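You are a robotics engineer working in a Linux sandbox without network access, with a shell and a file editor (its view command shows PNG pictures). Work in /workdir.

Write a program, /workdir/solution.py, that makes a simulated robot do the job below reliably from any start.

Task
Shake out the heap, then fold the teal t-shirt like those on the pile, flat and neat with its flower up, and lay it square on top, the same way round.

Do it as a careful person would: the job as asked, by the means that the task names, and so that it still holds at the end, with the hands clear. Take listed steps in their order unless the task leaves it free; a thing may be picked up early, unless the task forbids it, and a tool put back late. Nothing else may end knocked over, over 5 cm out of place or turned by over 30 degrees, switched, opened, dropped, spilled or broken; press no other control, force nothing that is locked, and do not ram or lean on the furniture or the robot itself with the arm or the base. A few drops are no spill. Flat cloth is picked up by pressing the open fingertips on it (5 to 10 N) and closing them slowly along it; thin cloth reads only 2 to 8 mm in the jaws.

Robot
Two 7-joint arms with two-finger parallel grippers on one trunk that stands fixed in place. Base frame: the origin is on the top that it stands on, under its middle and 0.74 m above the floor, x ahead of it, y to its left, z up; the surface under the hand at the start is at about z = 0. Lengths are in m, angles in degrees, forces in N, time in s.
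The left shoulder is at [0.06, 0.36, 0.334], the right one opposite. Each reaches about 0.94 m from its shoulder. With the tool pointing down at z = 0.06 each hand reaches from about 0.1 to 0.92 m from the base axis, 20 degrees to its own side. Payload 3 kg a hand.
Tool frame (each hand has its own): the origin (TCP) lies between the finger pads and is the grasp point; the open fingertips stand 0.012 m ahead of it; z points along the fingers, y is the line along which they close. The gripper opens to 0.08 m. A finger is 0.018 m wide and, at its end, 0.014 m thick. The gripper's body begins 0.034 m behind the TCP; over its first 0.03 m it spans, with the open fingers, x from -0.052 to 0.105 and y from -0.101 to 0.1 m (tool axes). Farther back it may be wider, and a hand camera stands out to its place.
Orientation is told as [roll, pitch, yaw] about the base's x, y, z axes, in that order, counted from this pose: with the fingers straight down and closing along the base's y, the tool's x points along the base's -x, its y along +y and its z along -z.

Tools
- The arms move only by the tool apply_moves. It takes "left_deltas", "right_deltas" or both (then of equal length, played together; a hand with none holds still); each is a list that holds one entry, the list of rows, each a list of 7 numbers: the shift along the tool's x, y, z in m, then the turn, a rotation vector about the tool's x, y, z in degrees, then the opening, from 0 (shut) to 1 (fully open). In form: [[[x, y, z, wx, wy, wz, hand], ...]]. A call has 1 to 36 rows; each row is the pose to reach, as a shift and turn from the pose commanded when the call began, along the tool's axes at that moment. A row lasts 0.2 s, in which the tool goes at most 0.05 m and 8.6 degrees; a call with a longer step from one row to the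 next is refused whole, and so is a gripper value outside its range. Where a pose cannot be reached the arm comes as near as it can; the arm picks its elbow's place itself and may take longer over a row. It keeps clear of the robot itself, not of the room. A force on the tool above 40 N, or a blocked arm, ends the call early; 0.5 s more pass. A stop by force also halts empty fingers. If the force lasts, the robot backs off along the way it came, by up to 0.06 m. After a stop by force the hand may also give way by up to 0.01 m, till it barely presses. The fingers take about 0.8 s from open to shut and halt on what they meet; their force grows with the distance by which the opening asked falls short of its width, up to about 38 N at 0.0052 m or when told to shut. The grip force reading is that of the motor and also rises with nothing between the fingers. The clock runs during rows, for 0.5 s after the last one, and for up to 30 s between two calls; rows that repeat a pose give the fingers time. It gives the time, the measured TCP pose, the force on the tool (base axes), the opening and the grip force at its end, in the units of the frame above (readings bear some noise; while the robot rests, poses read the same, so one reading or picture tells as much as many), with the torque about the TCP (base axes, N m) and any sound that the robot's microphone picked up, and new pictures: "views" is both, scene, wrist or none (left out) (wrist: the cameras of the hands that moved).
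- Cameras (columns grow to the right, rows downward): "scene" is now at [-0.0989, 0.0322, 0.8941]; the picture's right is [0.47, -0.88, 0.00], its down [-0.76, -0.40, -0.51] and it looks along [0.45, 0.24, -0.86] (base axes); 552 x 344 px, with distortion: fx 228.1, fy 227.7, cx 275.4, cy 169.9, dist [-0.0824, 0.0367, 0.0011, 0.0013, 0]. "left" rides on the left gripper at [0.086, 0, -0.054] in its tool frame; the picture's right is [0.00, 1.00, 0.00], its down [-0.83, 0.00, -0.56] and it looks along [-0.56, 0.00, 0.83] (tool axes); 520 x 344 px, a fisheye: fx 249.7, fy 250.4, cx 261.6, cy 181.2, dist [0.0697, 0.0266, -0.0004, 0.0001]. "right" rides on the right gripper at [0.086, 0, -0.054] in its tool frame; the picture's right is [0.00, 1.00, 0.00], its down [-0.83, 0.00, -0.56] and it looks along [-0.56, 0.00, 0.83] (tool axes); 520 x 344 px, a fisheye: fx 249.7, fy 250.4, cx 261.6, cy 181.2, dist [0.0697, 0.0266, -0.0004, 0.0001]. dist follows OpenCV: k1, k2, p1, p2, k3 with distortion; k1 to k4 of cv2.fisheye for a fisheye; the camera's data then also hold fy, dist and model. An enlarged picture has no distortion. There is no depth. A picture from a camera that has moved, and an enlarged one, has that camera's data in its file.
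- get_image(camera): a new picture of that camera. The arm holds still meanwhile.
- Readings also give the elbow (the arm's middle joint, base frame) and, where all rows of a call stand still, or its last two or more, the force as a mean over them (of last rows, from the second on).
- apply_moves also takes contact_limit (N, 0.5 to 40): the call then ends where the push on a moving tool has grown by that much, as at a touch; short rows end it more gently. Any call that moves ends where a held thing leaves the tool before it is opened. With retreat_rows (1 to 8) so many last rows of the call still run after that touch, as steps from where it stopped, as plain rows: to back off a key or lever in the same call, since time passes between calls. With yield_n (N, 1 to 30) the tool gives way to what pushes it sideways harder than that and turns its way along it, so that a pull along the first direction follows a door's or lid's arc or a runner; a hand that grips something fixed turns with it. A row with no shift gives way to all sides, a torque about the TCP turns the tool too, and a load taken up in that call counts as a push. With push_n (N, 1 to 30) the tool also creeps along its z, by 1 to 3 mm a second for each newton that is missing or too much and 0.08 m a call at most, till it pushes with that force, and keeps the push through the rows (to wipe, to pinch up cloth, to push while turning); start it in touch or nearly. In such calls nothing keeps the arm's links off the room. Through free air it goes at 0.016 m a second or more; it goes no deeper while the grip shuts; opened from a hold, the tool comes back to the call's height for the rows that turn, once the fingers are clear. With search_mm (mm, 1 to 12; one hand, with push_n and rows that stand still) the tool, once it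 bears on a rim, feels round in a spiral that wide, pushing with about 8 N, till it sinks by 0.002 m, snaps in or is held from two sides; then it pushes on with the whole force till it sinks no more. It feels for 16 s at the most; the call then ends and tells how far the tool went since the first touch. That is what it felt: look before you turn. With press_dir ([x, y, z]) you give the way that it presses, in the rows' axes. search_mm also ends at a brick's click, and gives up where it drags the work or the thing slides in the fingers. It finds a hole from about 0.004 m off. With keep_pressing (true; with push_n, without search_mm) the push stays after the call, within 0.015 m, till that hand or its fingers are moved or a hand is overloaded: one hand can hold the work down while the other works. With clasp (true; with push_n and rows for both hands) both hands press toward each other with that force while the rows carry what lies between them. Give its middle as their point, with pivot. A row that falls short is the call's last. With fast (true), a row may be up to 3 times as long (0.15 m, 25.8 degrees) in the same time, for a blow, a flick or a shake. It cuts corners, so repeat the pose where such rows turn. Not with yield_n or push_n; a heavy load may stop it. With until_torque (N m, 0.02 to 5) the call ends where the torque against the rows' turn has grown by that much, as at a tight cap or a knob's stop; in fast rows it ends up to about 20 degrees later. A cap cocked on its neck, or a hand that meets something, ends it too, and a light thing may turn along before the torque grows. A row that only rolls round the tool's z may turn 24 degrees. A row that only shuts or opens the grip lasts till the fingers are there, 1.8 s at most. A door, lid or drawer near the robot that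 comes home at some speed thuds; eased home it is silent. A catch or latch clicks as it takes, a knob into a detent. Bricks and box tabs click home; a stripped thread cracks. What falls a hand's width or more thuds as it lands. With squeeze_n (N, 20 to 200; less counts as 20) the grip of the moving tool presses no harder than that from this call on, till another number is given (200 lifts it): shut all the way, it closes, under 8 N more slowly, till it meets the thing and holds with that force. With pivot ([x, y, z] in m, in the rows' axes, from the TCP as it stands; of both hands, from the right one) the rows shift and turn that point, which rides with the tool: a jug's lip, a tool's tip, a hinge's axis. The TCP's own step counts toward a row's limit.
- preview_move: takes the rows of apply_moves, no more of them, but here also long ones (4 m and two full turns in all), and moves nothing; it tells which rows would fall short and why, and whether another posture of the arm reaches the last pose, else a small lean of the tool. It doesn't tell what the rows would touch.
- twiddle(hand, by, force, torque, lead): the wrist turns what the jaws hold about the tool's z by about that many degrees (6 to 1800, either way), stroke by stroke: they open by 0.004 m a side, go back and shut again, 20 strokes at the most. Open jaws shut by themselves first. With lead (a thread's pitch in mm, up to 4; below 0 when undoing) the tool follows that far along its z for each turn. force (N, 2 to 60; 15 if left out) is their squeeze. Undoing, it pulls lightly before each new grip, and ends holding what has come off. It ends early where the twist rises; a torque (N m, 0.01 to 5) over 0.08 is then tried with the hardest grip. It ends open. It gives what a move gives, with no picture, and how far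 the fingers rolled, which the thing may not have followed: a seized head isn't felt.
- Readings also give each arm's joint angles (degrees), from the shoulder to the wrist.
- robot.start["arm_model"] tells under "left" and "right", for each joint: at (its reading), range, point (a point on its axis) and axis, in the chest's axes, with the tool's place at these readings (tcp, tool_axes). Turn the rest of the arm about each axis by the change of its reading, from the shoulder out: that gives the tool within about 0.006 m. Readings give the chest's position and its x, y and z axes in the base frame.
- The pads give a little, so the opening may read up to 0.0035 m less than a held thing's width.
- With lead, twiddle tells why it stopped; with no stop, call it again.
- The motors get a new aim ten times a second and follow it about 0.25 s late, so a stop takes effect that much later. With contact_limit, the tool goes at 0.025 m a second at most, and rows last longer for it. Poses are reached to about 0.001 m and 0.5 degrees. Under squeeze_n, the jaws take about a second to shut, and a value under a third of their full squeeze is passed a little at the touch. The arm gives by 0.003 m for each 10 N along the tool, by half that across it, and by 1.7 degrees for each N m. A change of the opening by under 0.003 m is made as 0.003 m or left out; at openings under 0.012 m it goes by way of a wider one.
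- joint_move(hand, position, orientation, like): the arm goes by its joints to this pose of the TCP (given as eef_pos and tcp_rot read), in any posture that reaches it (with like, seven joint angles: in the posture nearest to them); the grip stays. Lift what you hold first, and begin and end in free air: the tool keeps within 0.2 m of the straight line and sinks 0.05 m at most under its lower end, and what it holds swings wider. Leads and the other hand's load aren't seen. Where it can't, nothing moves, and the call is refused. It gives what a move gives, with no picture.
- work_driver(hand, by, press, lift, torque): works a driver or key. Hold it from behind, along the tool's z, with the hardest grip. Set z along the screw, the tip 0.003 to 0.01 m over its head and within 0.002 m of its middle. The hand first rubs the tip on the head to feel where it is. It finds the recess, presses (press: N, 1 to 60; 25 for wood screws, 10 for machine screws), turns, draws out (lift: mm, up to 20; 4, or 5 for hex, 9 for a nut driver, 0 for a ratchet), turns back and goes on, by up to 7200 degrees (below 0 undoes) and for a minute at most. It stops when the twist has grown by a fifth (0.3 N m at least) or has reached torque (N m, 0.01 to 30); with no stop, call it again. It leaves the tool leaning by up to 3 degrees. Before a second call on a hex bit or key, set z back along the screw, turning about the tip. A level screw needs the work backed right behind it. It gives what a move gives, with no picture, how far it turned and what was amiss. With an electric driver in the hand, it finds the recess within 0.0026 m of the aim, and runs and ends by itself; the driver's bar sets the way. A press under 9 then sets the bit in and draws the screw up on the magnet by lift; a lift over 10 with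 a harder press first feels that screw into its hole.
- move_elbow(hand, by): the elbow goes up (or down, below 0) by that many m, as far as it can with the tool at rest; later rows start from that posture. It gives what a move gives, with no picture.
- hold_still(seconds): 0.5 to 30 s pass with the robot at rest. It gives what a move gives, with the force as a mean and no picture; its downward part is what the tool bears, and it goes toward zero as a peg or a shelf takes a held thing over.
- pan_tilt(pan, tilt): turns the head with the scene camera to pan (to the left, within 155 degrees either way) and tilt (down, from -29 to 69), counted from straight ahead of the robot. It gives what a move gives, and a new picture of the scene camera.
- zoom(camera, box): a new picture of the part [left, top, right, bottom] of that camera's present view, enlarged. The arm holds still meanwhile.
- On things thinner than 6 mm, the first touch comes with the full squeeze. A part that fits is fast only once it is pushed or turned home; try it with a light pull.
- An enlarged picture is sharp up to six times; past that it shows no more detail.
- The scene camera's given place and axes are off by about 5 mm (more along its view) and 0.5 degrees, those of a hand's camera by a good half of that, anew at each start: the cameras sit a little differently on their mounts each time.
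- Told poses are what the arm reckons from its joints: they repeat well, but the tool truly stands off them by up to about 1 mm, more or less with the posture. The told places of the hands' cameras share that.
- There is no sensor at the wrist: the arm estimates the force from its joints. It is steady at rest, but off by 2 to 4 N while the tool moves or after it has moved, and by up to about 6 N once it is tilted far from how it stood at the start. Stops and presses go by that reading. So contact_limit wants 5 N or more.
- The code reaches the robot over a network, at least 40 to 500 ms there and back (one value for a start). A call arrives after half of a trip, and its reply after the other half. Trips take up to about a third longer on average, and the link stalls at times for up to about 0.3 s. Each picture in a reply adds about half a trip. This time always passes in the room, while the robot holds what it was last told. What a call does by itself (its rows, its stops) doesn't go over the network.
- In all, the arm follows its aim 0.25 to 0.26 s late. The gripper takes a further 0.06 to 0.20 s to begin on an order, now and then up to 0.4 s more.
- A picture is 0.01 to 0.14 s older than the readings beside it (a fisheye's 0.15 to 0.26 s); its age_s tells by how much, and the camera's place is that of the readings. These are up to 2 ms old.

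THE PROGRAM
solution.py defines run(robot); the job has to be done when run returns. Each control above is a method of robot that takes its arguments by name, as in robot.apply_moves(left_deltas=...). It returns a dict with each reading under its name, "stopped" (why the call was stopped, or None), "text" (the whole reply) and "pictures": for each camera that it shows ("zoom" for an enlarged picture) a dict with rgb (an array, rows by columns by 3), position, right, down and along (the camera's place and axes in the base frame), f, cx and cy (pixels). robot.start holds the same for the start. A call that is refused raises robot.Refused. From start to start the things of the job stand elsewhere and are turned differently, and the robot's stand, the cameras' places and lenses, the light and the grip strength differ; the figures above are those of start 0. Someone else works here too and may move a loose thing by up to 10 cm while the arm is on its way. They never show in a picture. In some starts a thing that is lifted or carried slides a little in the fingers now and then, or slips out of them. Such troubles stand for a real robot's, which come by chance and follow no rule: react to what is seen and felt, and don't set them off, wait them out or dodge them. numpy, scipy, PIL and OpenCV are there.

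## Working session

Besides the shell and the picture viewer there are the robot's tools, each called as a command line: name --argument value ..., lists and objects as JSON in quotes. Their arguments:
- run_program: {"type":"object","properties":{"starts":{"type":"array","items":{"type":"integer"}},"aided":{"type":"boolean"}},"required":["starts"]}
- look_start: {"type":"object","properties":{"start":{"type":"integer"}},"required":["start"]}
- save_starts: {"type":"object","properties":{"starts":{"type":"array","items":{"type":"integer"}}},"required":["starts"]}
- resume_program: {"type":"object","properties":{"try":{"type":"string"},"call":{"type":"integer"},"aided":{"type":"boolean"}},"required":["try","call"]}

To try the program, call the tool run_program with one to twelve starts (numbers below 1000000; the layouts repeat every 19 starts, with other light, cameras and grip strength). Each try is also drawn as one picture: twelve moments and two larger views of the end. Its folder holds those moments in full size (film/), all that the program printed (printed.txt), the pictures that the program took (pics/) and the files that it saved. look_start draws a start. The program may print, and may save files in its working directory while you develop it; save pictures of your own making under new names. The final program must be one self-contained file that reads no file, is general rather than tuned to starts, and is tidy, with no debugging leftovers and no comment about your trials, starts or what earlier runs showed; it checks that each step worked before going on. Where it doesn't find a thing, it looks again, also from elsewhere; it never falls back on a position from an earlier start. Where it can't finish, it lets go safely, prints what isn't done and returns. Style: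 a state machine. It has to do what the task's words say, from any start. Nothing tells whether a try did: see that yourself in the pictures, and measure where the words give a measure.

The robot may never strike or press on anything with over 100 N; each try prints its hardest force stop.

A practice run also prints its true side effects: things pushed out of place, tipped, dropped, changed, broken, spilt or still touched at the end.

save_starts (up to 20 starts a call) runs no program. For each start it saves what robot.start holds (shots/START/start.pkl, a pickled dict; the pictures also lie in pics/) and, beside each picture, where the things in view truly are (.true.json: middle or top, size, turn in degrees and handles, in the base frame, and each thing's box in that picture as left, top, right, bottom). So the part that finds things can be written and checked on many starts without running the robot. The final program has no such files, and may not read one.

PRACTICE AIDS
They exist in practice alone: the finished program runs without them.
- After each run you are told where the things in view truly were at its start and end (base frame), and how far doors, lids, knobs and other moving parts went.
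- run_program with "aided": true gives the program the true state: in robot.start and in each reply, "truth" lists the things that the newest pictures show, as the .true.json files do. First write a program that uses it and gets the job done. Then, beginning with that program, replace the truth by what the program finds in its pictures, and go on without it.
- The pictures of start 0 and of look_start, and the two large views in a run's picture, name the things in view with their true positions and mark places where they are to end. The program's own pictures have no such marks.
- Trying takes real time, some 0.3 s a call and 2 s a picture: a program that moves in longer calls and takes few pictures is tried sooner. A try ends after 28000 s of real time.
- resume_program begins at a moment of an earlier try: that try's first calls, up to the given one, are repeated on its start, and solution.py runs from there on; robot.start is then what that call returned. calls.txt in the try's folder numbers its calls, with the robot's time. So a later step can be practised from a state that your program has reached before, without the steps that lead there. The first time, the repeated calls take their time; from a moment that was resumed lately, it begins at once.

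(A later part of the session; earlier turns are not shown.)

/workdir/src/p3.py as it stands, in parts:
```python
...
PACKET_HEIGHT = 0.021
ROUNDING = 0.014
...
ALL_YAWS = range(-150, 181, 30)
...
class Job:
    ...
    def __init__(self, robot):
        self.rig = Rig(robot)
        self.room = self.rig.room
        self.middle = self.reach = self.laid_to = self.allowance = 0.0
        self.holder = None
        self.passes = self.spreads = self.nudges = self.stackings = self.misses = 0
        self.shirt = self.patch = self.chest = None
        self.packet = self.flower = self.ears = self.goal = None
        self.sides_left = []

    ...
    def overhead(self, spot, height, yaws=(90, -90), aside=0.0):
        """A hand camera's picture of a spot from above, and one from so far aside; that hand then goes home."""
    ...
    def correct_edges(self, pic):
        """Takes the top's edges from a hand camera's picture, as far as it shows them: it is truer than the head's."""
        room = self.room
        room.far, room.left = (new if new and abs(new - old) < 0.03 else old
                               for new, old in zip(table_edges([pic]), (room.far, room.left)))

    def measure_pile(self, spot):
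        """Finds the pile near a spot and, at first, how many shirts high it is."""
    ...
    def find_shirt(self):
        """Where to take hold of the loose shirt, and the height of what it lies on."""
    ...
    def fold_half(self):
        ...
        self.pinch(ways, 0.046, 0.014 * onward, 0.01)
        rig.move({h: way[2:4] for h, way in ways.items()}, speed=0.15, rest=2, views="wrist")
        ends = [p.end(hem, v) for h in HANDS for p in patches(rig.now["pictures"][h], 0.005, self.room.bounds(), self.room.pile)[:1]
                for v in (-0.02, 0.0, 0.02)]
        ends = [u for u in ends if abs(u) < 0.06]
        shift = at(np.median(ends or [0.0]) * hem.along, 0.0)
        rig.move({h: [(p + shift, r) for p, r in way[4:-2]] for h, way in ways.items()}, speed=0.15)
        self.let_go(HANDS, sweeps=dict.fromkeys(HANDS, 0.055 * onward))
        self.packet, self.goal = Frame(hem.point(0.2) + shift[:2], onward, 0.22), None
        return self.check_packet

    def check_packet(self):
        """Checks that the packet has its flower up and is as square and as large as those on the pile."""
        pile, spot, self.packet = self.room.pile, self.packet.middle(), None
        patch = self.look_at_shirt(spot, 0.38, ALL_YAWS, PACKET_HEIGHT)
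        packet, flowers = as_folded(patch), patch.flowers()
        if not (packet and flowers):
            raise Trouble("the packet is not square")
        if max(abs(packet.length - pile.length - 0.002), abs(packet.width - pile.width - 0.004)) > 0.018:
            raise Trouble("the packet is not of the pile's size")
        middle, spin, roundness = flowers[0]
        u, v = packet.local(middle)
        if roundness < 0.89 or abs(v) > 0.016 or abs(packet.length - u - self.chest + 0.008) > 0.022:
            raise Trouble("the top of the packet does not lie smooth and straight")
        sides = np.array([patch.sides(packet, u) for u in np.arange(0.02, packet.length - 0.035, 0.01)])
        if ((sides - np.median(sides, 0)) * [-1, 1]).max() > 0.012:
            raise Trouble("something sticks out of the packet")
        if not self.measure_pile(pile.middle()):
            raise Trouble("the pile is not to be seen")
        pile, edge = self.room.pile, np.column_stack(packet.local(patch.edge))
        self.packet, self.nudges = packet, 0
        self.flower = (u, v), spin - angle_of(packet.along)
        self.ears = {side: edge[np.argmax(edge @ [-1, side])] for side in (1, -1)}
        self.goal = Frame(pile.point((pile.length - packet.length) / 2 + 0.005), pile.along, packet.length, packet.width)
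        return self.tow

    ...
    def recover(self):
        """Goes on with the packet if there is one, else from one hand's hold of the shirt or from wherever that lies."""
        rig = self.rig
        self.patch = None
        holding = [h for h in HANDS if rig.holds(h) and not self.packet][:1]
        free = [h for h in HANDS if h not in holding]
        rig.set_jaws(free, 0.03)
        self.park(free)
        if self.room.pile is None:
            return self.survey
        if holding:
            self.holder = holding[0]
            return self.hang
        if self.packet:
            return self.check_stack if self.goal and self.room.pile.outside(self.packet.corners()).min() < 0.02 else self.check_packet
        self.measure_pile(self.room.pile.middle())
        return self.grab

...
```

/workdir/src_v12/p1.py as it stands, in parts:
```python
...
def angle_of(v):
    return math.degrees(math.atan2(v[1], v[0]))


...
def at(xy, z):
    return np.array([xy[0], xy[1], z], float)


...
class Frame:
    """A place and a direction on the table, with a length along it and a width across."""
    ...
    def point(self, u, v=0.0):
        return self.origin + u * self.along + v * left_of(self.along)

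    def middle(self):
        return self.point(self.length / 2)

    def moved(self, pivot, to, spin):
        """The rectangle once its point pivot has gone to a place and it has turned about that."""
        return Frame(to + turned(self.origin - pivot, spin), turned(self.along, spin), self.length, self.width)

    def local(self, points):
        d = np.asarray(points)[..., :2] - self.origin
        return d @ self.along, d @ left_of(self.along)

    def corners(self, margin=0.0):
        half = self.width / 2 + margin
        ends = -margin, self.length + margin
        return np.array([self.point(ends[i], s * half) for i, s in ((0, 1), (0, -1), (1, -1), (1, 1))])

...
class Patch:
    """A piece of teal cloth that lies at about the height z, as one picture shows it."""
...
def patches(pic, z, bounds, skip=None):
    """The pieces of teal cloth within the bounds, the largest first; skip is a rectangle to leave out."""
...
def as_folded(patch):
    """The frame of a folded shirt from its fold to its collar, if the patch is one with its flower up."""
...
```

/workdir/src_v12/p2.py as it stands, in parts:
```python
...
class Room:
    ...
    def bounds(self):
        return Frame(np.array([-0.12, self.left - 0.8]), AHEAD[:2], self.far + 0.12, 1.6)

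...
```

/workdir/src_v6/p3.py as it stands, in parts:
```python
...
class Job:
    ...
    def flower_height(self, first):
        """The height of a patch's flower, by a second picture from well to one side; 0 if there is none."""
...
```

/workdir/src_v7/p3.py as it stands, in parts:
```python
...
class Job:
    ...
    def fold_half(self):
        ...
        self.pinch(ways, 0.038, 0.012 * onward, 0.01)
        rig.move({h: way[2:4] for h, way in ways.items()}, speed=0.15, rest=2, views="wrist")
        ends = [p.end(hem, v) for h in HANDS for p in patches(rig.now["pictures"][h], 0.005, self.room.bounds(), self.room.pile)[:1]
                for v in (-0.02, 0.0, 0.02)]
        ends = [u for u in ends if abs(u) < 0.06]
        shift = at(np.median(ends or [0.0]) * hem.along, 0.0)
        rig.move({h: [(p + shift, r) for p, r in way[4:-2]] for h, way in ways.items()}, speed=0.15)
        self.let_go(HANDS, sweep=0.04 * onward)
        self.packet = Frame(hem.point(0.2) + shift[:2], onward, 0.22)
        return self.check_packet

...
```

```bash
cd /workdir && sed -n 245,450p src/p3.py
```

```text
            raise Missed(f"a pinch failed: {trouble}") from trouble

    def let_go(self, hands, opening=0.028, sweeps=None):
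        """Opens the jaws, brushes the freed edge on with the hands that have a step in sweeps, and draws them back."""
        rig = self.rig
        rig.set_jaws(hands, opening)
        offers = {h: [] for h in hands}
        for hand, retreat in itertools.product(hands, (0.0, 0.03, 0.06)):
            (place, held), step = rig.pose[hand], (sweeps or {}).get(hand, np.zeros(2))
            for share, pitch in itertools.product((1.0, 0.75, 0.5, 0.0), (0, 10, 20, 30)) if step.any() else [(1.0, 0)]:
                axes = turn(ACROSS, -pitch) @ held
                end = place + at(share * step, tip_height(axes, opening) - tip_height(held, opening))
                offers[hand].append((120 * (1 - share) + 150 * retreat + 0.3 * pitch,
                                     [(end, axes), self.backed_off(end - retreat * AHEAD, axes)]))
        if ways := rig.choose(offers):
            if sweeps:
                rig.move({h: way[:1] for h, way in ways.items()}, speed=0.1)
            rig.move({h: way[1:] for h, way in ways.items()}, speed=0.2)
        self.park(hands)

    def laying(self, apart, depth, first, last, lift=(), spin=0.0):
        """The hands' ways to hang the cloth over first and to lay it out to last.

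        They go there by the places in lift and turn by spin; apart is the step from the right hand to the left.
        """
        self.rig.raise_elbows(HANDS, 25)
        for stretch in (1.0, 0.8, 0.6):
            offers = {h: [] for h in HANDS}
            for hand, twist, extra in itertools.product(HANDS, (0, 25, -25, 50, -50, 80, -80), LEANS):
                aside, held = SIDE[hand] * apart / 2, self.rig.axes(hand)
                way = [(p, leaning(yaw_of(held) + spin + twist, self.lean(hand, p) + extra))
                       for p in laying_curve(last + stretch * (first - last) + aside, last + aside, depth)]
                place, axes = way.pop()
                way.append((at(place, max(place[2], tip_height(axes, 0.04) + 0.008)), axes))
                way[:0] = [(p[hand], blend(held, way[0][1], k / len(lift))) for k, p in enumerate(lift)]
                cost = 0.3 * abs(twist) + 0.5 * np.linalg.norm(extra) + max(0.0, -extra @ unit(aside))
                offers[hand].append((cost, way + [(at(place, tip_height(axes) + 0.003),), self.backed_off(*way[-1])]))
            if ways := self.rig.choose(offers):
                return {h: w[:len(lift) + 1] for h, w in ways.items()}, {h: w[len(lift) + 1:-2] for h, w in ways.items()}
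        raise Trouble("there is no room to lay the shirt out")

    def lay(self, ways):
        rig = self.rig
        rig.move(ways, speed=0.2, ease=3)
        self.laid_to = rig.place("left")[0]
        self.let_go(HANDS, 0.04)

    def shake(self, hands):
        rig = self.rig
        rises = (-0.08, -0.08, 0.0, 0.0, -0.08, -0.08, 0.0, 0.0)
        rig.play({h: [(rig.place(h) + rise * UP, rig.axes(h), 0.0) for rise in rises] for h in hands}, fast=True)

    def on_axis(self, x, span=0.0):
        """The spot x ahead in the middle of the free top, with room beside the pile for hands that are a span apart."""
        return np.array([x, min(self.middle, self.room.pile.corners()[:, 1].min() - 0.05 - span / 2)])

    @staticmethod
    def pair(centre, apart, z):
        return {h: at(centre + SIDE[h] * apart / 2, z) for h in HANDS}

    # ------------------------------------------------------------ states: finding things

    def survey(self):
        """Measures the top's edges and finds the pile."""
        rig, room = self.rig, self.room
        self.park()
        views = []
        for pan, tilt in ((45, 58), (0, 62), (25, 45), (-35, 62), (70, 62)):
            views.append(rig.head_view(pan, tilt))
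            far, left = table_edges(views)
            if left and len(views) > 1:
                break
        else:
            raise Trouble("the edges of the top are not to be seen")
        room.far, room.left = far, left
        seen = [p for pic in views for p in patches(pic, 0.04, room.bounds())]
        seen.sort(key=lambda p: (as_folded(p) is None, -p.centre[1]))
        spots = [p.centre for p in seen if as_folded(p)][:1]
        if not spots and left > 0.65:
            spots.append(np.array([0.2, 0.55]))
        for spot in spots + [p.centre for p in seen] + [np.array([0.45, y]) for y in np.arange(-0.4, left - 0.15, 0.3)]:
            if self.measure_pile(spot):
                return self.grab
        raise Trouble("the pile is not to be seen")

    def correct_edges(self, pic):
        """Takes the top's edges from a hand camera's picture, as far as it shows them: it is truer than the head's."""
        room = self.room
        room.far, room.left = (new if new and abs(new - old) < 0.03 else old
                               for new, old in zip(table_edges([pic]), (room.far, room.left)))

    def measure_pile(self, spot):
        """Finds the pile near a spot and, at first, how many shirts high it is."""
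        room = self.room
        z = (room.pile_top or 2 * PACKET_HEIGHT) - ROUNDING
        for height in (0.34, 0.44):
            views = self.overhead(at(spot, z), height, ALL_YAWS, 0.0 if room.pile else 0.13)
            found = [p for p in patches(views[0], z, room.bounds())
                     if np.linalg.norm(p.centre - spot) < (0.13 if room.pile else 0.25) and as_folded(p)]
            if not found:
                continue
            if room.pile is None:
                self.correct_edges(views[0])
            top = room.pile_top or PACKET_HEIGHT * max(2, round(flower_height(found[0], views[1], room.bounds()) / PACKET_HEIGHT + 0.3))
            patch = Patch(views[0], found[0].outline, top - ROUNDING)
            if pile := as_folded(patch):
                room.pile, room.pile_top = pile, top
                self.chest = pile.length - pile.local(patch.flower())[0]
                self.middle = min(0.0, pile.corners()[:, 1].min() - 0.215)
                return True
        return False

    def find_shirt(self):
        """Where to take hold of the loose shirt, and the height of what it lies on."""
        room = self.room
        for pan, tilt in ((0, 62), (45, 58), (-40, 62)):
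            found = patches(self.rig.head_view(pan, tilt), 0.03, room.bounds(), room.pile)
            if found and found[0].area > 0.005:
                break
        for spot in [p.centre for p in found[:1]] + [room.pile.middle(), self.on_axis(0.4)]:
            found = patches(self.overhead(at(spot, 0.03), 0.42, ALL_YAWS)[0], 0.03, room.bounds(), room.pile)
            for hold in [p.thickest() for p in found[:1] if p.area > 0.003]:
                if room.pile.outside(hold) > 0.045 and np.linalg.norm(hold - spot) < 0.25:
                    return hold, 0.0
        return room.pile.middle(), room.pile_top

    # ------------------------------------------------------------ states: shaking out

    def hang_place(self, z):
        return at(self.on_axis(min(0.45, self.room.far - 0.29)), z)

    def grab(self):
        """Takes the heap by its top, or else pinches the shirt wherever it lies."""
        rig = self.rig
        self.park()
        spot, floor = self.find_shirt()
        attitudes = self.attitudes([(0.1 * abs(yaw), yaw) for yaw in ALL_YAWS])
        for hand in sorted(HANDS, key=lambda h: abs(np.linalg.norm(spot - rig.arms[h].shoulder) - 0.52)):
            offers = [(cost, [(at(spot, 0.2), axes), (at(spot, floor + 0.02 + tip_height(axes)),), (at(spot, 0.3),),
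                              self.home(hand)]) for cost, axes in attitudes]
            ways = rig.choose({hand: offers})
            if ways:
                break
        else:
            raise Trouble("the shirt lies out of reach")
        above = ways[hand][0]
        rig.move({hand: [above]}, speed=0.4, rest=1)
        found = patches(rig.picture(hand), floor + 0.04, self.room.bounds(), None if floor else self.room.pile)
        if not any(p.covers(spot[None])[0] for p in found):
            raise Missed("the shirt is no longer under the hand")
        if self.holder is None:
            rig.move({hand: [(at(spot, floor + 0.055),)]})
            rig.set_jaws([hand], 0.0)
        if not rig.holds(hand):
            self.pinch({hand: self.pinch_offer(0, spot, above[1], [], floor)[1]}, 0.05, thickness=0.015)
        self.holder = hand
        return self.hang

    def hang(self):
        """Lifts what one hand holds over the free top and shakes it."""
        rig, hand = self.rig, self.holder
        (place, axes), top = rig.pose[hand], self.hang_place(0.66)
        offers = []
        for yaw, out, lean in itertools.product(range(-90, 91, 30), (0.0, 0.06), (0, 25, 50)):
            up = at(place + out * AHEAD, max(place[2], 0.3))
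            via = at((up + top) / 2 + (0.03 + out) * AHEAD, max(place[2], 0.5))
            last = leaning(yaw, lean * unit(rig.arms[hand].shoulder - top[:2]))
            offers.append((0.1 * abs(wrap(yaw - yaw_of(axes))) + 0.2 * abs(yaw + 45 * SIDE[hand]) + 100 * out + 0.3 * lean,
                           [(up,), (via, blend(axes, last, 0.5)), (top, last)]))
        rig.move(self.best({hand: offers}, "lift the shirt"), speed=0.35, ease=4)
        self.shake([hand])
        rig.head_view(angle_of(top + 0.1 * AHEAD), 50)
        self.passes = self.spreads = 0
        return self.take_lowest

    def take_lowest(self):
        """The free hand takes the lowest tip of the hanging shirt."""
        rig, hand = self.rig, OTHER[self.holder]
        grip, scene = rig.place(self.holder), rig.close_view()
        outline = hanging_outline(scene, grip)
        if outline is None or not rig.holds(self.holder):
            raise Trouble("nothing hangs from the hand")
        low = np.clip(on_plane(scene, outline, grip, AHEAD)[:, 2].min() + 0.04, grip[2] - 0.45, grip[2] - 0.2)
        for rise in (0.0, 0.09, -0.06, 0.04):
            offers = []
            for azimuth, pitch in itertools.product((105, 90, 120, 75, 60), (15, 0, -12)):
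                axes = level(-azimuth * SIDE[hand], pitch)
                stand = at(grip, low + rise + 0.003 * (15 - pitch)) - 0.19 * axes[:, 2] * [1, 1, 0]
                step = 0.05 * axes[:, 1] * np.sign(axes[0, 1])
                offers.append((0.2 * abs(azimuth - 100) + 0.6 * (15 - pitch),
                               [(stand + step, axes, 1.0), (stand - step,), (at(grip, low),)]))
            way = rig.choose({hand: offers})
            if way is None:
                continue
            views = []
            for point in way[hand][:2]:
                rig.move({hand: [point]}, speed=0.4, rest=1, views="wrist")
                views.append(rig.now["pictures"][hand])
            tip = lowest_tip(rig.close_view(), *views, grip)
            if tip is not None and self.take_tip(hand, tip):
                self.passes += 1
                self.reach = grip[2] - tip[2]
                if self.passes > 5:
                    raise Trouble("the shirt does not come to hang by its corners")
                return self.spread_by_corners if self.passes > 1 and self.reach > 0.385 else self.pass_over
        raise Trouble("the lowest tip was not caught")
```

```bash
cd /workdir && sed -n 450,650p src/p3.py; cat dev/build.py; cat dev/stop3.py; cat dev/hook2.py; cat dev/trace.py
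```

```text
        raise Trouble("the lowest tip was not caught")

    def take_tip(self, hand, tip):
        rig = self.rig
        offers = []
        for azimuth, pitch in itertools.product((105, 90, 120, 75, 60), (15, 0, -12)):
            axes = level(-azimuth * SIDE[hand], pitch)
            change = Rotation.from_matrix(rig.axes(hand).T @ axes).magnitude()
            offers.append((30 * change, [(tip - 0.09 * axes[:, 2], axes), (tip + 0.003 * axes[:, 2],)]))
        way = rig.choose({hand: offers})
        if way is None:
            return False
        rig.move(way, ease=1)
        rig.set_jaws([hand], 0.0)
        if not rig.holds(hand):
            rig.move({hand: [(rig.place(hand) - 0.14 * rig.axes(hand)[:, 2], None, 1.0)]})
        return rig.holds(hand)

    def pass_over(self):
        """The lower hand rises with its tip, and the upper one lets go."""
        rig, old, new = self.rig, self.holder, OTHER[self.holder]

        def beside(hand, out, z):
            return self.hang_place(z) + out * SIDE[hand] * ACROSS

        offers = {old: [], new: []}
        for azimuth in (100, 85, 115, 70):
            cost, lets, takes = 0.3 * abs(azimuth - 100), -azimuth * SIDE[old], -azimuth * SIDE[new]
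            offers[old].append((cost, [(beside(old, 0.13, 0.58), level(lets, -50)), (beside(old, 0.12, 0.63), level(lets, -10))]))
            offers[new].append((cost, [(beside(new, 0.07, 0.53), level(takes, 0)), (beside(new, 0.0, 0.78), level(takes, -20))]))
        rig.move(self.best(offers, "change hands"), speed=0.35, ease=3)
        rig.set_jaws([old], JAW)
        self.holder = new
        rig.move({old: [(beside(old, 0.21, 0.58),), (beside(old, 0.2, 0.42),)]}, speed=0.35, rest=2)
        return self.take_lowest

    # ------------------------------------------------------------ states: spreading

    def spread_by_corners(self):
        """Draws the two held corners apart and lays the shirt out, so that its free sleeve trails."""
        rig, span = self.rig, self.reach + 0.05
        first = min(0.58, self.room.far - 0.15)
        halfway = self.pair(self.on_axis(first - 0.08, span), (span - 0.08) * ACROSS[:2], 0.45)
        rig.move(self.best({h: [(0.3 * abs(azimuth - 100), [(halfway[h], level(-azimuth * SIDE[h], -50))])
                                for azimuth in (100, 115, 130, 85, 70)] for h in HANDS}, "open the shirt"), speed=0.35)
        hang, lay = self.laying(span * ACROSS[:2], 0.28, self.on_axis(first, span), self.on_axis(max(0.25, first - 0.29), span))
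        rig.move(hang, speed=0.3, ease=3)
        self.lay(lay)
        return self.examine

    def examine(self):
        """Goes on by the hem of what was laid out if that lies open, or else by the sleeves."""
        self.patch = self.look_at_shirt(self.on_axis(self.laid_to + 0.14))
        self.correct_edges(self.patch.pic)
        self.shirt = open_hem(self.patch)
        self.spreads += 1
        if self.shirt is None and self.spreads > 3:
            raise Trouble("the hem does not come to lie open")
        return self.spread_by_hem if self.shirt else self.spread_by_sleeves

    def lay_anew(self, spots, span, depth, first, last, spin=0.0):
        """Pinches the shirt at two spots, hangs it by them, turns it by spin and lays it out from first to last."""
        lift = [{h: at(spots[h], 0.1) for h in HANDS}, self.pair(self.on_axis(min(0.43, self.room.far - 0.27)), (span - 0.04) * ACROSS[:2], 0.33)]
        if spin:
            lift += [self.pair(self.hang_place(0.0)[:2], span * heading(90 + spin * share), depth + 0.07) for share in (0.33, 0.67)]
        attitudes = self.attitudes([(0.15 * abs(yaw + spin / 3), yaw) for yaw in range(-90, 91, 30)])
        self.pinch(self.best({h: [self.pinch_offer(cost, spots[h], axes, [p[h] for p in lift[:2]]) for cost, axes in attitudes]
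                              for h in HANDS}, "pinch the sleeves"), 0.04)
        hang, lay = self.laying(span * heading(90 + spin), depth, first, last, lift, spin)
        self.rig.move(hang, speed=0.3, ease=4, rest=3)
        self.lay(lay)

    def spread_by_sleeves(self):
        """Pinches the trailing tip and the held corner that is farther from it, and lays the shirt out by them."""
        patch = self.seen(self.on_axis(self.laid_to + 0.14))
        tip = patch.edge[np.argmax(patch.edge[:, 0])]
        xs, ys = patch.edge.T
        ends = {h: patch.edge[np.argmax(SIDE[h] * ys - 0.5 * np.abs(xs - self.laid_to))] for h in HANDS}
        keeper = max(HANDS, key=lambda h: np.linalg.norm(ends[h] - tip))
        spots = {h: p + 0.025 * patch.inward(p) for h, p in ((keeper, ends[keeper]), (OTHER[keeper], tip))}
        span = min(SLEEVE_SPAN, np.linalg.norm(spots["left"] - spots["right"]) + 0.05)
        first = min(0.62, self.room.far - 0.1)
        self.lay_anew(spots, span, 0.35, self.on_axis(first, span), self.on_axis(max(0.22, first - 0.36), span))
        return self.examine

    def spread_by_hem(self):
        """Hangs the shirt by its hem, shakes it and lays it down away from the robot, the same side up."""
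        rig, patch = self.rig, self.seen(self.shirt.point(0.2))
        shirt = self.shirt = as_body(patch, self.shirt.along, 0.16) or open_hem(patch)
        self.spreads += 1
        if shirt is None or self.spreads > 9:
            raise Trouble("the shirt does not come to lie flat")
        edges = np.array(patch.sides(shirt, 0.07))
        across = np.clip(patch.sides(shirt, 0.03), edges - 0.012, edges + 0.012) + [0.028, -0.028]
        hem = [shirt.point(patch.end(shirt, v), v) for v in across]
        ways = self.ways_by_hem(*(p + np.clip(p[0] - self.room.far + 0.09, 0.018, 0.045) * shirt.along for p in hem))
        if ways is None:
            self.patch = patch
            return self.spread_by_shoulders
        self.pinch(ways, 0.04)
        rig.move({h: way[2:-1] for h, way in ways.items()}, ease=3)
        self.shake(HANDS)
        last = self.on_axis(np.clip(self.room.far - 0.085, 0.57, 0.68))
        hang, lay = self.laying((rig.place("left") - rig.place("right"))[:2], BODY_LENGTH - 0.015, last - 0.42 * AHEAD[:2], last)
        rig.move(hang, ease=4, rest=2)
        self.lay(lay)
        self.shirt = Frame(last, -AHEAD[:2])
        return self.check_flat

    def ways_by_hem(self, left, right):
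        """The hands' ways to pinch the hem at two spots and to hang it across before the robot, or None."""
        shirt, spots, apart, top = self.shirt, {"left": left, "right": right}, left - right, self.hang_place(0.0)[:2]
        spin = wrap(90.0 - angle_of(apart))
        if abs(spin) > 120:
            return None
        lift = []
        for k, (centre, z) in enumerate(((shirt.point(0.07), 0.11), (shirt.point(0.16), 0.33), (top, 0.48), (top, 0.54))):
            step = turned(apart, spin * k / 3)
            lift.append(self.pair((min(centre[0], self.room.far - 0.16 - abs(step[0]) / 2), centre[1]), step, z))
        offers = {h: [] for h in HANDS}
        for hand, (cost, axes) in itertools.product(HANDS, self.attitudes(self.yaws_across(apart, (0, 15, -15, 35, -35, 60, -60)))):
            yaw = yaw_of(axes) + spin
            if abs(yaw) < 135:
                poses = [(places[hand], blend(axes, down(np.clip(yaw, -75, 75)), k / 3)) for k, places in enumerate(lift)]
                offers[hand].append(self.pinch_offer(cost + max(0.0, abs(yaw) - 75), spots[hand], axes, poses))
        return self.rig.choose(offers)

    def check_flat(self):
        """Checks that the shirt lies face down at its full length, with the collar in the middle and the sleeves out."""
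        patch = self.patch = self.look_at_shirt(self.shirt.point(0.2))
        shirt = as_body(patch, self.shirt.along, 0.2)
        if patch.flower_area > 0.0015:
            return self.turn_over
        if shirt is None:
            return self.spread_by_shoulders
        us, vs = shirt.local(patch.edge)
        neck = vs[us > shirt.length - 0.025]
        neck = (neck.min() + neck.max()) / 2
        shoulders = np.ptp(patch.sides(shirt, shirt.length - 0.08))
        if patch.flower_area > 0.0003 or shirt.length < BODY_LENGTH - 0.025 or abs(neck) > 0.03 or shoulders < 0.28:
            return self.spread_by_shoulders
        shirt.along = unit(shirt.point(shirt.length, neck) - shirt.origin)
        self.shirt, self.sides_left, self.allowance = shirt, [1.0, -1.0], 0.0
        tucked = np.abs(patch.sides(shirt, shirt.length - SLEEVE_DROP)).min() < 0.163
        return self.spread_by_hem if tucked and self.spreads < 7 else self.fold_side

    def shoulders(self):
        """The spots where the hands take the open shirt by its shoulders, and their span."""
        patch = self.seen(self.shirt.point(0.2))
        us, vs = self.shirt.local(patch.edge)
        tips = [patch.edge[np.argmax(np.where(np.abs(vs) < 0.19, us + side * vs, -1))] for side in (1, -1)]
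        spots = {h: tip + 0.025 * patch.inward(tip) for h, tip in zip(HANDS, sorted(tips, key=lambda p: -p[1]))}
        return spots, np.linalg.norm(spots["left"] - spots["right"])

    def spread_by_shoulders(self):
        """Lets the hem hang free and lays the shirt out again."""
        first = min(0.63, self.room.far - 0.09)
        self.lay_anew(*self.shoulders(), 0.38, self.on_axis(first), self.on_axis(max(0.22, first - 0.4)))
        return self.examine

    def turn_over(self):
        """Lays the shirt on its face, across the top, where its hem can be taken from the other side."""
        first = self.on_axis(min(0.42, self.room.far - 0.31)) + 0.16 * ACROSS[:2]
        last = np.array([first[0], max(first[1] - 0.36, -0.33)])
        self.lay_anew(*self.shoulders(), 0.38, first, last, -90.0)
        self.shirt = Frame(first, -ACROSS[:2])
        self.patch = self.look_at_shirt(self.shirt.point(0.17), yaws=ALL_YAWS)
        return self.spread_by_hem

    # ------------------------------------------------------------ states: folding

    def crease(self, u):
        """How far from the middle a side fold is to run: it closes in toward the hem, which goes underneath."""
        return self.room.pile.width / 2 + np.interp(u, [0.0, self.shirt.length], [-0.004, self.allowance])

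    def excess(self, patch, side, stations):
        """How far the cloth reaches beyond a side's crease at some stations along the shirt."""
        return np.array([side * patch.sides(self.shirt, u)[side > 0] - self.crease(u) for u in stations])

    def side_offers(self, patch, side, hands, leans, inset):
        """Offers for one hand to turn over the sleeve, taken within by the inset, and for the other the hem corner.

        After a pinch that missed, both take hold farther from the edge.
        """
        shirt, offers = self.shirt, {h: [] for h in hands}
        inward = -side * left_of(shirt.along)
        corner = max(shirt.point(0.0, side * v)[0] for v in (0.04, 0.14))
        stations = ((shirt.length - SLEEVE_DROP, inset, 0.041, 0.037),
                    (max(0.03, corner - self.room.far + 0.09) + 0.5 * inset, 0.0, 0.013, 0.025))
        for hand, (u, within, short, height) in zip(hands, stations):
            edge = side * patch.sides(shirt, u)[side > 0] - within - 0.012 * self.misses
            spot = shirt.point(u, side * (edge - 0.005))
            arc = flap_arc(spot + 0.012 * inward, shirt.point(u, side * (2 * self.crease(u) - edge + short)), height)
            for lean, (cost, axes) in itertools.product(leans, self.attitudes(self.yaws_across(inward), (0, 10, -10, 20, -20))):
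                last = leaning(0.0, lean * unit(self.rig.arms[hand].shoulder - arc[-1][:2])) @ TOOL_DOWN @ axes
                poses = [(p + 0.0003 * lean * k / 5 * UP, blend(axes, last, k / 5)) for k, p in enumerate(arc)]
                offers[hand].append(self.pinch_offer(cost + 0.5 * lean, spot, axes, poses))
        return offers

    def take_up_slack(self, hand, side):
        """Draws the held flap on if the hand's camera shows its crease well outside its line."""
import sys,re
s=open('src/p1.py').read()+open('src/p2.py').read()+open('src/p3.py').read()
if len(sys.argv)>1:
    body=s[s.index('# ------------------------------------------------------------ states'):]
    states=[n for n in re.findall(r'    def (\w+)\(self\):',body) if n not in ('find_shirt','hem_from_head','give_up','shoulders')]
    s+='\n_STATES=%r\n'%states+open('dev/hook2.py').read()
    for f in sys.argv[1:]:
        if f!='-': s+=open(f).read()
open('solution.py','w').write(s)
compile(s,'solution.py','exec')
_rec = Job.recover
def _stop(self):
    self.recovers = getattr(self, 'recovers', 0) + 1
    if self.recovers > 2 or self.rig.now['t'] > 170:
        self.ending = True
    if self.recovers > 5:
        log('DEV STOP'); return None
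    return _rec(self)
_stop.__name__ = 'recover'
Job.recover = _stop
_tl = Job.take_lowest
def _tl2(self):
    if getattr(self, 'ending', False):
        self.rig.picture('scene')
        log('DEV STOP'); return None
    return _tl(self)
_tl2.__name__ = 'take_lowest'
Job.take_lowest = _tl2


import time as _time, json as _json, builtins as _b
_T0 = _time.time()
_call = Rig.call
_LOG = open('log.txt', 'w')
_N = [0]
def _r(x):
    if isinstance(x, (np.ndarray, np.floating, float)): return np.round(x, 3).tolist()
    if isinstance(x, Frame): return 'Frame(%s %.0fdeg %.3fx%.3f)' % (np.round(x.origin, 3).tolist(), angle_of(x.along), x.length, x.width)
    if isinstance(x, dict): return {k: _r(v) for k, v in x.items()}
    if isinstance(x, (list, tuple)): return [_r(v) for v in x]
    return x
def log(*a):
    _b.print(*[_r(x) for x in a], file=_LOG, flush=True)
def print(*a):
    _b.print(*a); log('PRINT', *a)
def _traced(self, tool, **o):
    r = _call(self, tool, **o)
    _N[0] += 1
    if 'left_eef_pos' in r and tool not in ('get_image', 'pan_tilt'):
        f = lambda v: ' '.join('%.3f' % x for x in v)
        g = lambda v: ' '.join('%.0f' % x for x in v)
        notes = [l[:420] for l in r['text'].split('\n') if any(w in l for w in ('leant', 'stopped', 'short', 'sound', 'thud', 'could not', 'near as', 'reach', 'slower', 'longer'))]
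        n = len((o.get('left_deltas') or o.get('right_deltas') or [[]])[0])
        log('#%d %s n=%d t=%.1f w=%.0f' % (_N[0], tool[:5], n, r['t'], _time.time() - _T0),
              *['| %s %s F %s w %.4f q %s' % (h[0], f(r[h + '_eef_pos']), ' '.join('%.1f' % x for x in r[h + '_contact_force']), r[h + '_gripper_width'], g(r[h + '_joint angles'])) for h in HANDS if h + '_deltas' in o or o.get('hand') == h], *(['!!'] + notes if notes else []))
    t = [t for t in r.get('truth') or [] if t['name'] == 'teal t-shirt']
    if t and r.get('pictures'):
        log('#%d TRUE' % _N[0], _json.dumps({k: v for k, v in t[0].items() if k not in ('name', 'box', 'boxes', 'centre')}, separators=(',', ':')))
    return r
Rig.call = _traced
def _state(name):
    f = getattr(Job, name)
    def g(self):
        log('STATE', name, 'after call', _N[0], 'wall %.0f' % (_time.time() - _T0))
        return f(self)
    g.__name__ = name
    setattr(Job, name, g)
for _n in _STATES: _state(_n)
def _logged(name, show=lambda a, r: r):
    f = globals()[name]
    def g(*a, **k):
        r = f(*a, **k); log('  ', name, show(a, r)); return r
    globals()[name] = g
_logged('table_edges'); _logged('flower_height'); _logged('lowest_tip')
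_af = as_folded
def as_folded(p):
    r = _af(p)
    if p.pic.get('model') == 'fisheye': log('   as_folded', r, p.flower(), p.flower_area * 1e4, p.area)
    return r
_logged('open_hem', lambda a, r: (r, r and a[0].seam(r)))
_ab = as_body
def as_body(patch, toward, reach):
    r = _ab(patch, toward, reach)
    if reach > 0.17: log('   as_body', r, 'flower', patch.flower_area * 1e4, 'area', patch.area)
    return r
_let = Job.let_go
def _let2(self, hands, *a, **k):
    log('   let_go', {h: (self.rig.place(h), yaw_of(self.rig.axes(h)), self.rig.axes(h)[:, 2]) for h in hands})
    return _let(self, hands, *a, **k)
Job.let_go = _let2
_pinch = Job.pinch
def _pinch2(self, ways, *a, **k):
    log('   pinch', {h: (w[1][0], yaw_of(w[1][1]), w[1][1][:, 2]) for h, w in ways.items()})
    return _pinch(self, ways, *a, **k)
Job.pinch = _pinch2
_pulls = Job.pulls
def _pulls2(self, packet):
    r = _pulls(self, packet)
    log('   goal', self.goal, 'packet', packet, 'spin %.1f' % wrap(angle_of(packet.along) - angle_of(self.goal.along)), 'misfit', self.misfits(packet).max(), 'pulls', [(e, t[-1]) for e, t in r])
    return r
Job.pulls = _pulls2
_pic = Rig.picture
def _pic2(self, camera):
    r = self.call('get_image', camera=camera)
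    t = [(t['centre'], t['yaw']) for t in r.get('truth') or [] if 'yaw' in t]
    if t: log('   PILE', t)
    return r['pictures'][camera]
Rig.picture = _pic2
_mis = Job.misfits
def _mis2(self, packet):
    import sys
    if sys._getframe(1).f_code.co_name == 'check_stack': log('   STACK', packet, 'goal', self.goal, 'misfit', _mis(self, packet).max())
    return _mis(self, packet)
Job.misfits = _mis2
_draw = Job.draw
def _draw2(self, ear, track):
    log('   draw', ear, [(p, round(s)) for p, s in track])
    return _draw(self, ear, track)
Job.draw = _draw2
_ex = Job.excess
def _ex2(self, patch, side, stations):
    r = _ex(self, patch, side, stations)
    log('   excess', side, 'allow', float(self.allowance), 'u0', float(stations[0]), (1000 * r).round().astype(int).tolist())
    return r
Job.excess = _ex2
_fl = Patch.flowers
def _fl2(self):
    r = _fl(self)
    log('   flowers', [(m, round(s), round(o, 2)) for m, s, o in r])
    return r
Patch.flowers = _fl2
```

```bash
cd /workdir && cp -r src src_v13 && python3 - <<'E'
p='src/p3.py'
s=open(p).read()
old=s[s.index('    def measure_pile(self, spot):'):s.index('    def find_shirt(self):')]
new='''    def measure_pile(self, spot):
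        """Finds the pile near a spot; at first also its size and height, later only where its top shirt has got to."""
        room, known = self.room, self.room.pile
        z = (room.pile_top or 2 * PACKET_HEIGHT) - ROUNDING
        for height in (0.34, 0.44):
            views = self.overhead(at(spot, z), height, ALL_YAWS, 0.0 if known else 0.13)
            found = [p for p in patches(views[0], z, room.bounds())
                     if np.linalg.norm(p.centre - spot) < (0.13 if known else 0.25) and as_folded(p)]
            if not found:
                continue
            top = room.pile_top or PACKET_HEIGHT * max(2, round(flower_height(found[0], views[1], room.bounds()) / PACKET_HEIGHT + 0.3))
            pile, flower = as_folded(Patch(views[0], found[0].outline, top - ROUNDING)), Patch(views[0], found[0].outline, top).flower()
            if pile is None or flower is None:
                continue
            if known:
                pile = known.moved(known.point(*self.pile_flower), flower, angle_of(pile.along) - angle_of(known.along))
            else:
                self.correct_edges(views[0])
                self.pile_flower = pile.local(flower)
            room.pile, room.pile_top = pile, top
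            self.middle = min(0.0, pile.corners()[:, 1].min() - 0.215)
            return True
        return False

'''
s=s.replace(old,new)
s=s.replace("self.shirt = self.patch = self.chest = None","self.shirt = self.patch = self.pile_flower = None")
s=s.replace("abs(packet.length - u - self.chest + 0.008) > 0.022","abs(packet.length - u - pile.length + self.pile_flower[0] + 0.008) > 0.022")
s=s.replace("""        self.packet, self.goal = Frame(hem.point(0.2) + shift[:2], onward, 0.22), None
""","""        self.packet = Frame(hem.point(0.2) + shift[:2], onward, 0.22)
""")
s=s.replace("""        self.passes = self.spreads = 0
        return self.take_lowest""","""        self.passes, self.spreads, self.goal = 0, 0, None
        return self.take_lowest""")
s=s.replace("""        self.measure_pile(self.room.pile.middle())
        return self.grab""","""        if self.goal is None:
            self.measure_pile(self.room.pile.middle())
        return self.grab""")
open(p,'w').write(s)
E
grep -n "chest\|pile_flower" src/p3.py dev/mock.py dev/rp.py dev/fz*.py dev/pt.py | head -30; cat dev/rp.py; ls; ls runs | tail -15; ls runs/045_start100 | head
```

```text
src/p3.py:85:        self.shirt = self.patch = self.pile_flower = None
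src/p3.py:351:                pile = known.moved(known.point(*self.pile_flower), flower, angle_of(pile.along) - angle_of(known.along))
src/p3.py:354:                self.pile_flower = pile.local(flower)
src/p3.py:735:        if roundness < 0.89 or abs(v) > 0.016 or abs(packet.length - u - pile.length + self.pile_flower[0] + 0.008) > 0.022:
dev/fz.py:10:    m.cloth=[f.point(*p) for p in P]; job.shirt=f; job.sides_left=[1.0,-1.0]; job.chest=0.15; orig=job.let_go; out=[]
"""replay a planning step with a real picture"""
exec(open('dev/mock.py').read().split("if __name__")[0])
sys.path.insert(0,'dev'); from cam import load
def setup(n,far,left,pile,middle):
    m=Mock(n%19,'N'); job=Job(m); r=job.room; r.far,r.left,r.pile,r.pile_top=far,left,pile,0.042; job.middle=middle
    for h in HANDS:
        m.q[h]=m.arms[h].upright(*job.home(h))[None]; m.cmd[h]=m.fk(h)
    job.rig.now=m.reply(); job.rig.pose={h:job.rig.measured(h) for h in HANDS}; DEBUG[0]=True
    return m,job
def patch_of(job,f,z=0.006): 
    pic=load(f)
    for k in ('position','right','down','along'): pic[k]=np.array(pic[k])
    return patches(pic,z,job.room.bounds(),job.room.pile)[0]
dev
log.txt
pics
runs
shots
solution.py
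src
src_v1
src_v10
src_v11
src_v12
src_v13
src_v2
src_v3
src_v4
src_v5
src_v6
src_v7
src_v8
src_v9
start0
tools_summ.py
044_start94
044_start96
044_start98
045_start100
045_start101
045_start102
045_start103
045_start104
045_start105
045_start108
045_start110
045_start111
045_start114
045_start116
045_start118
calls.txt
film
film.png
log.txt
pics
printed.txt
solution.py
```

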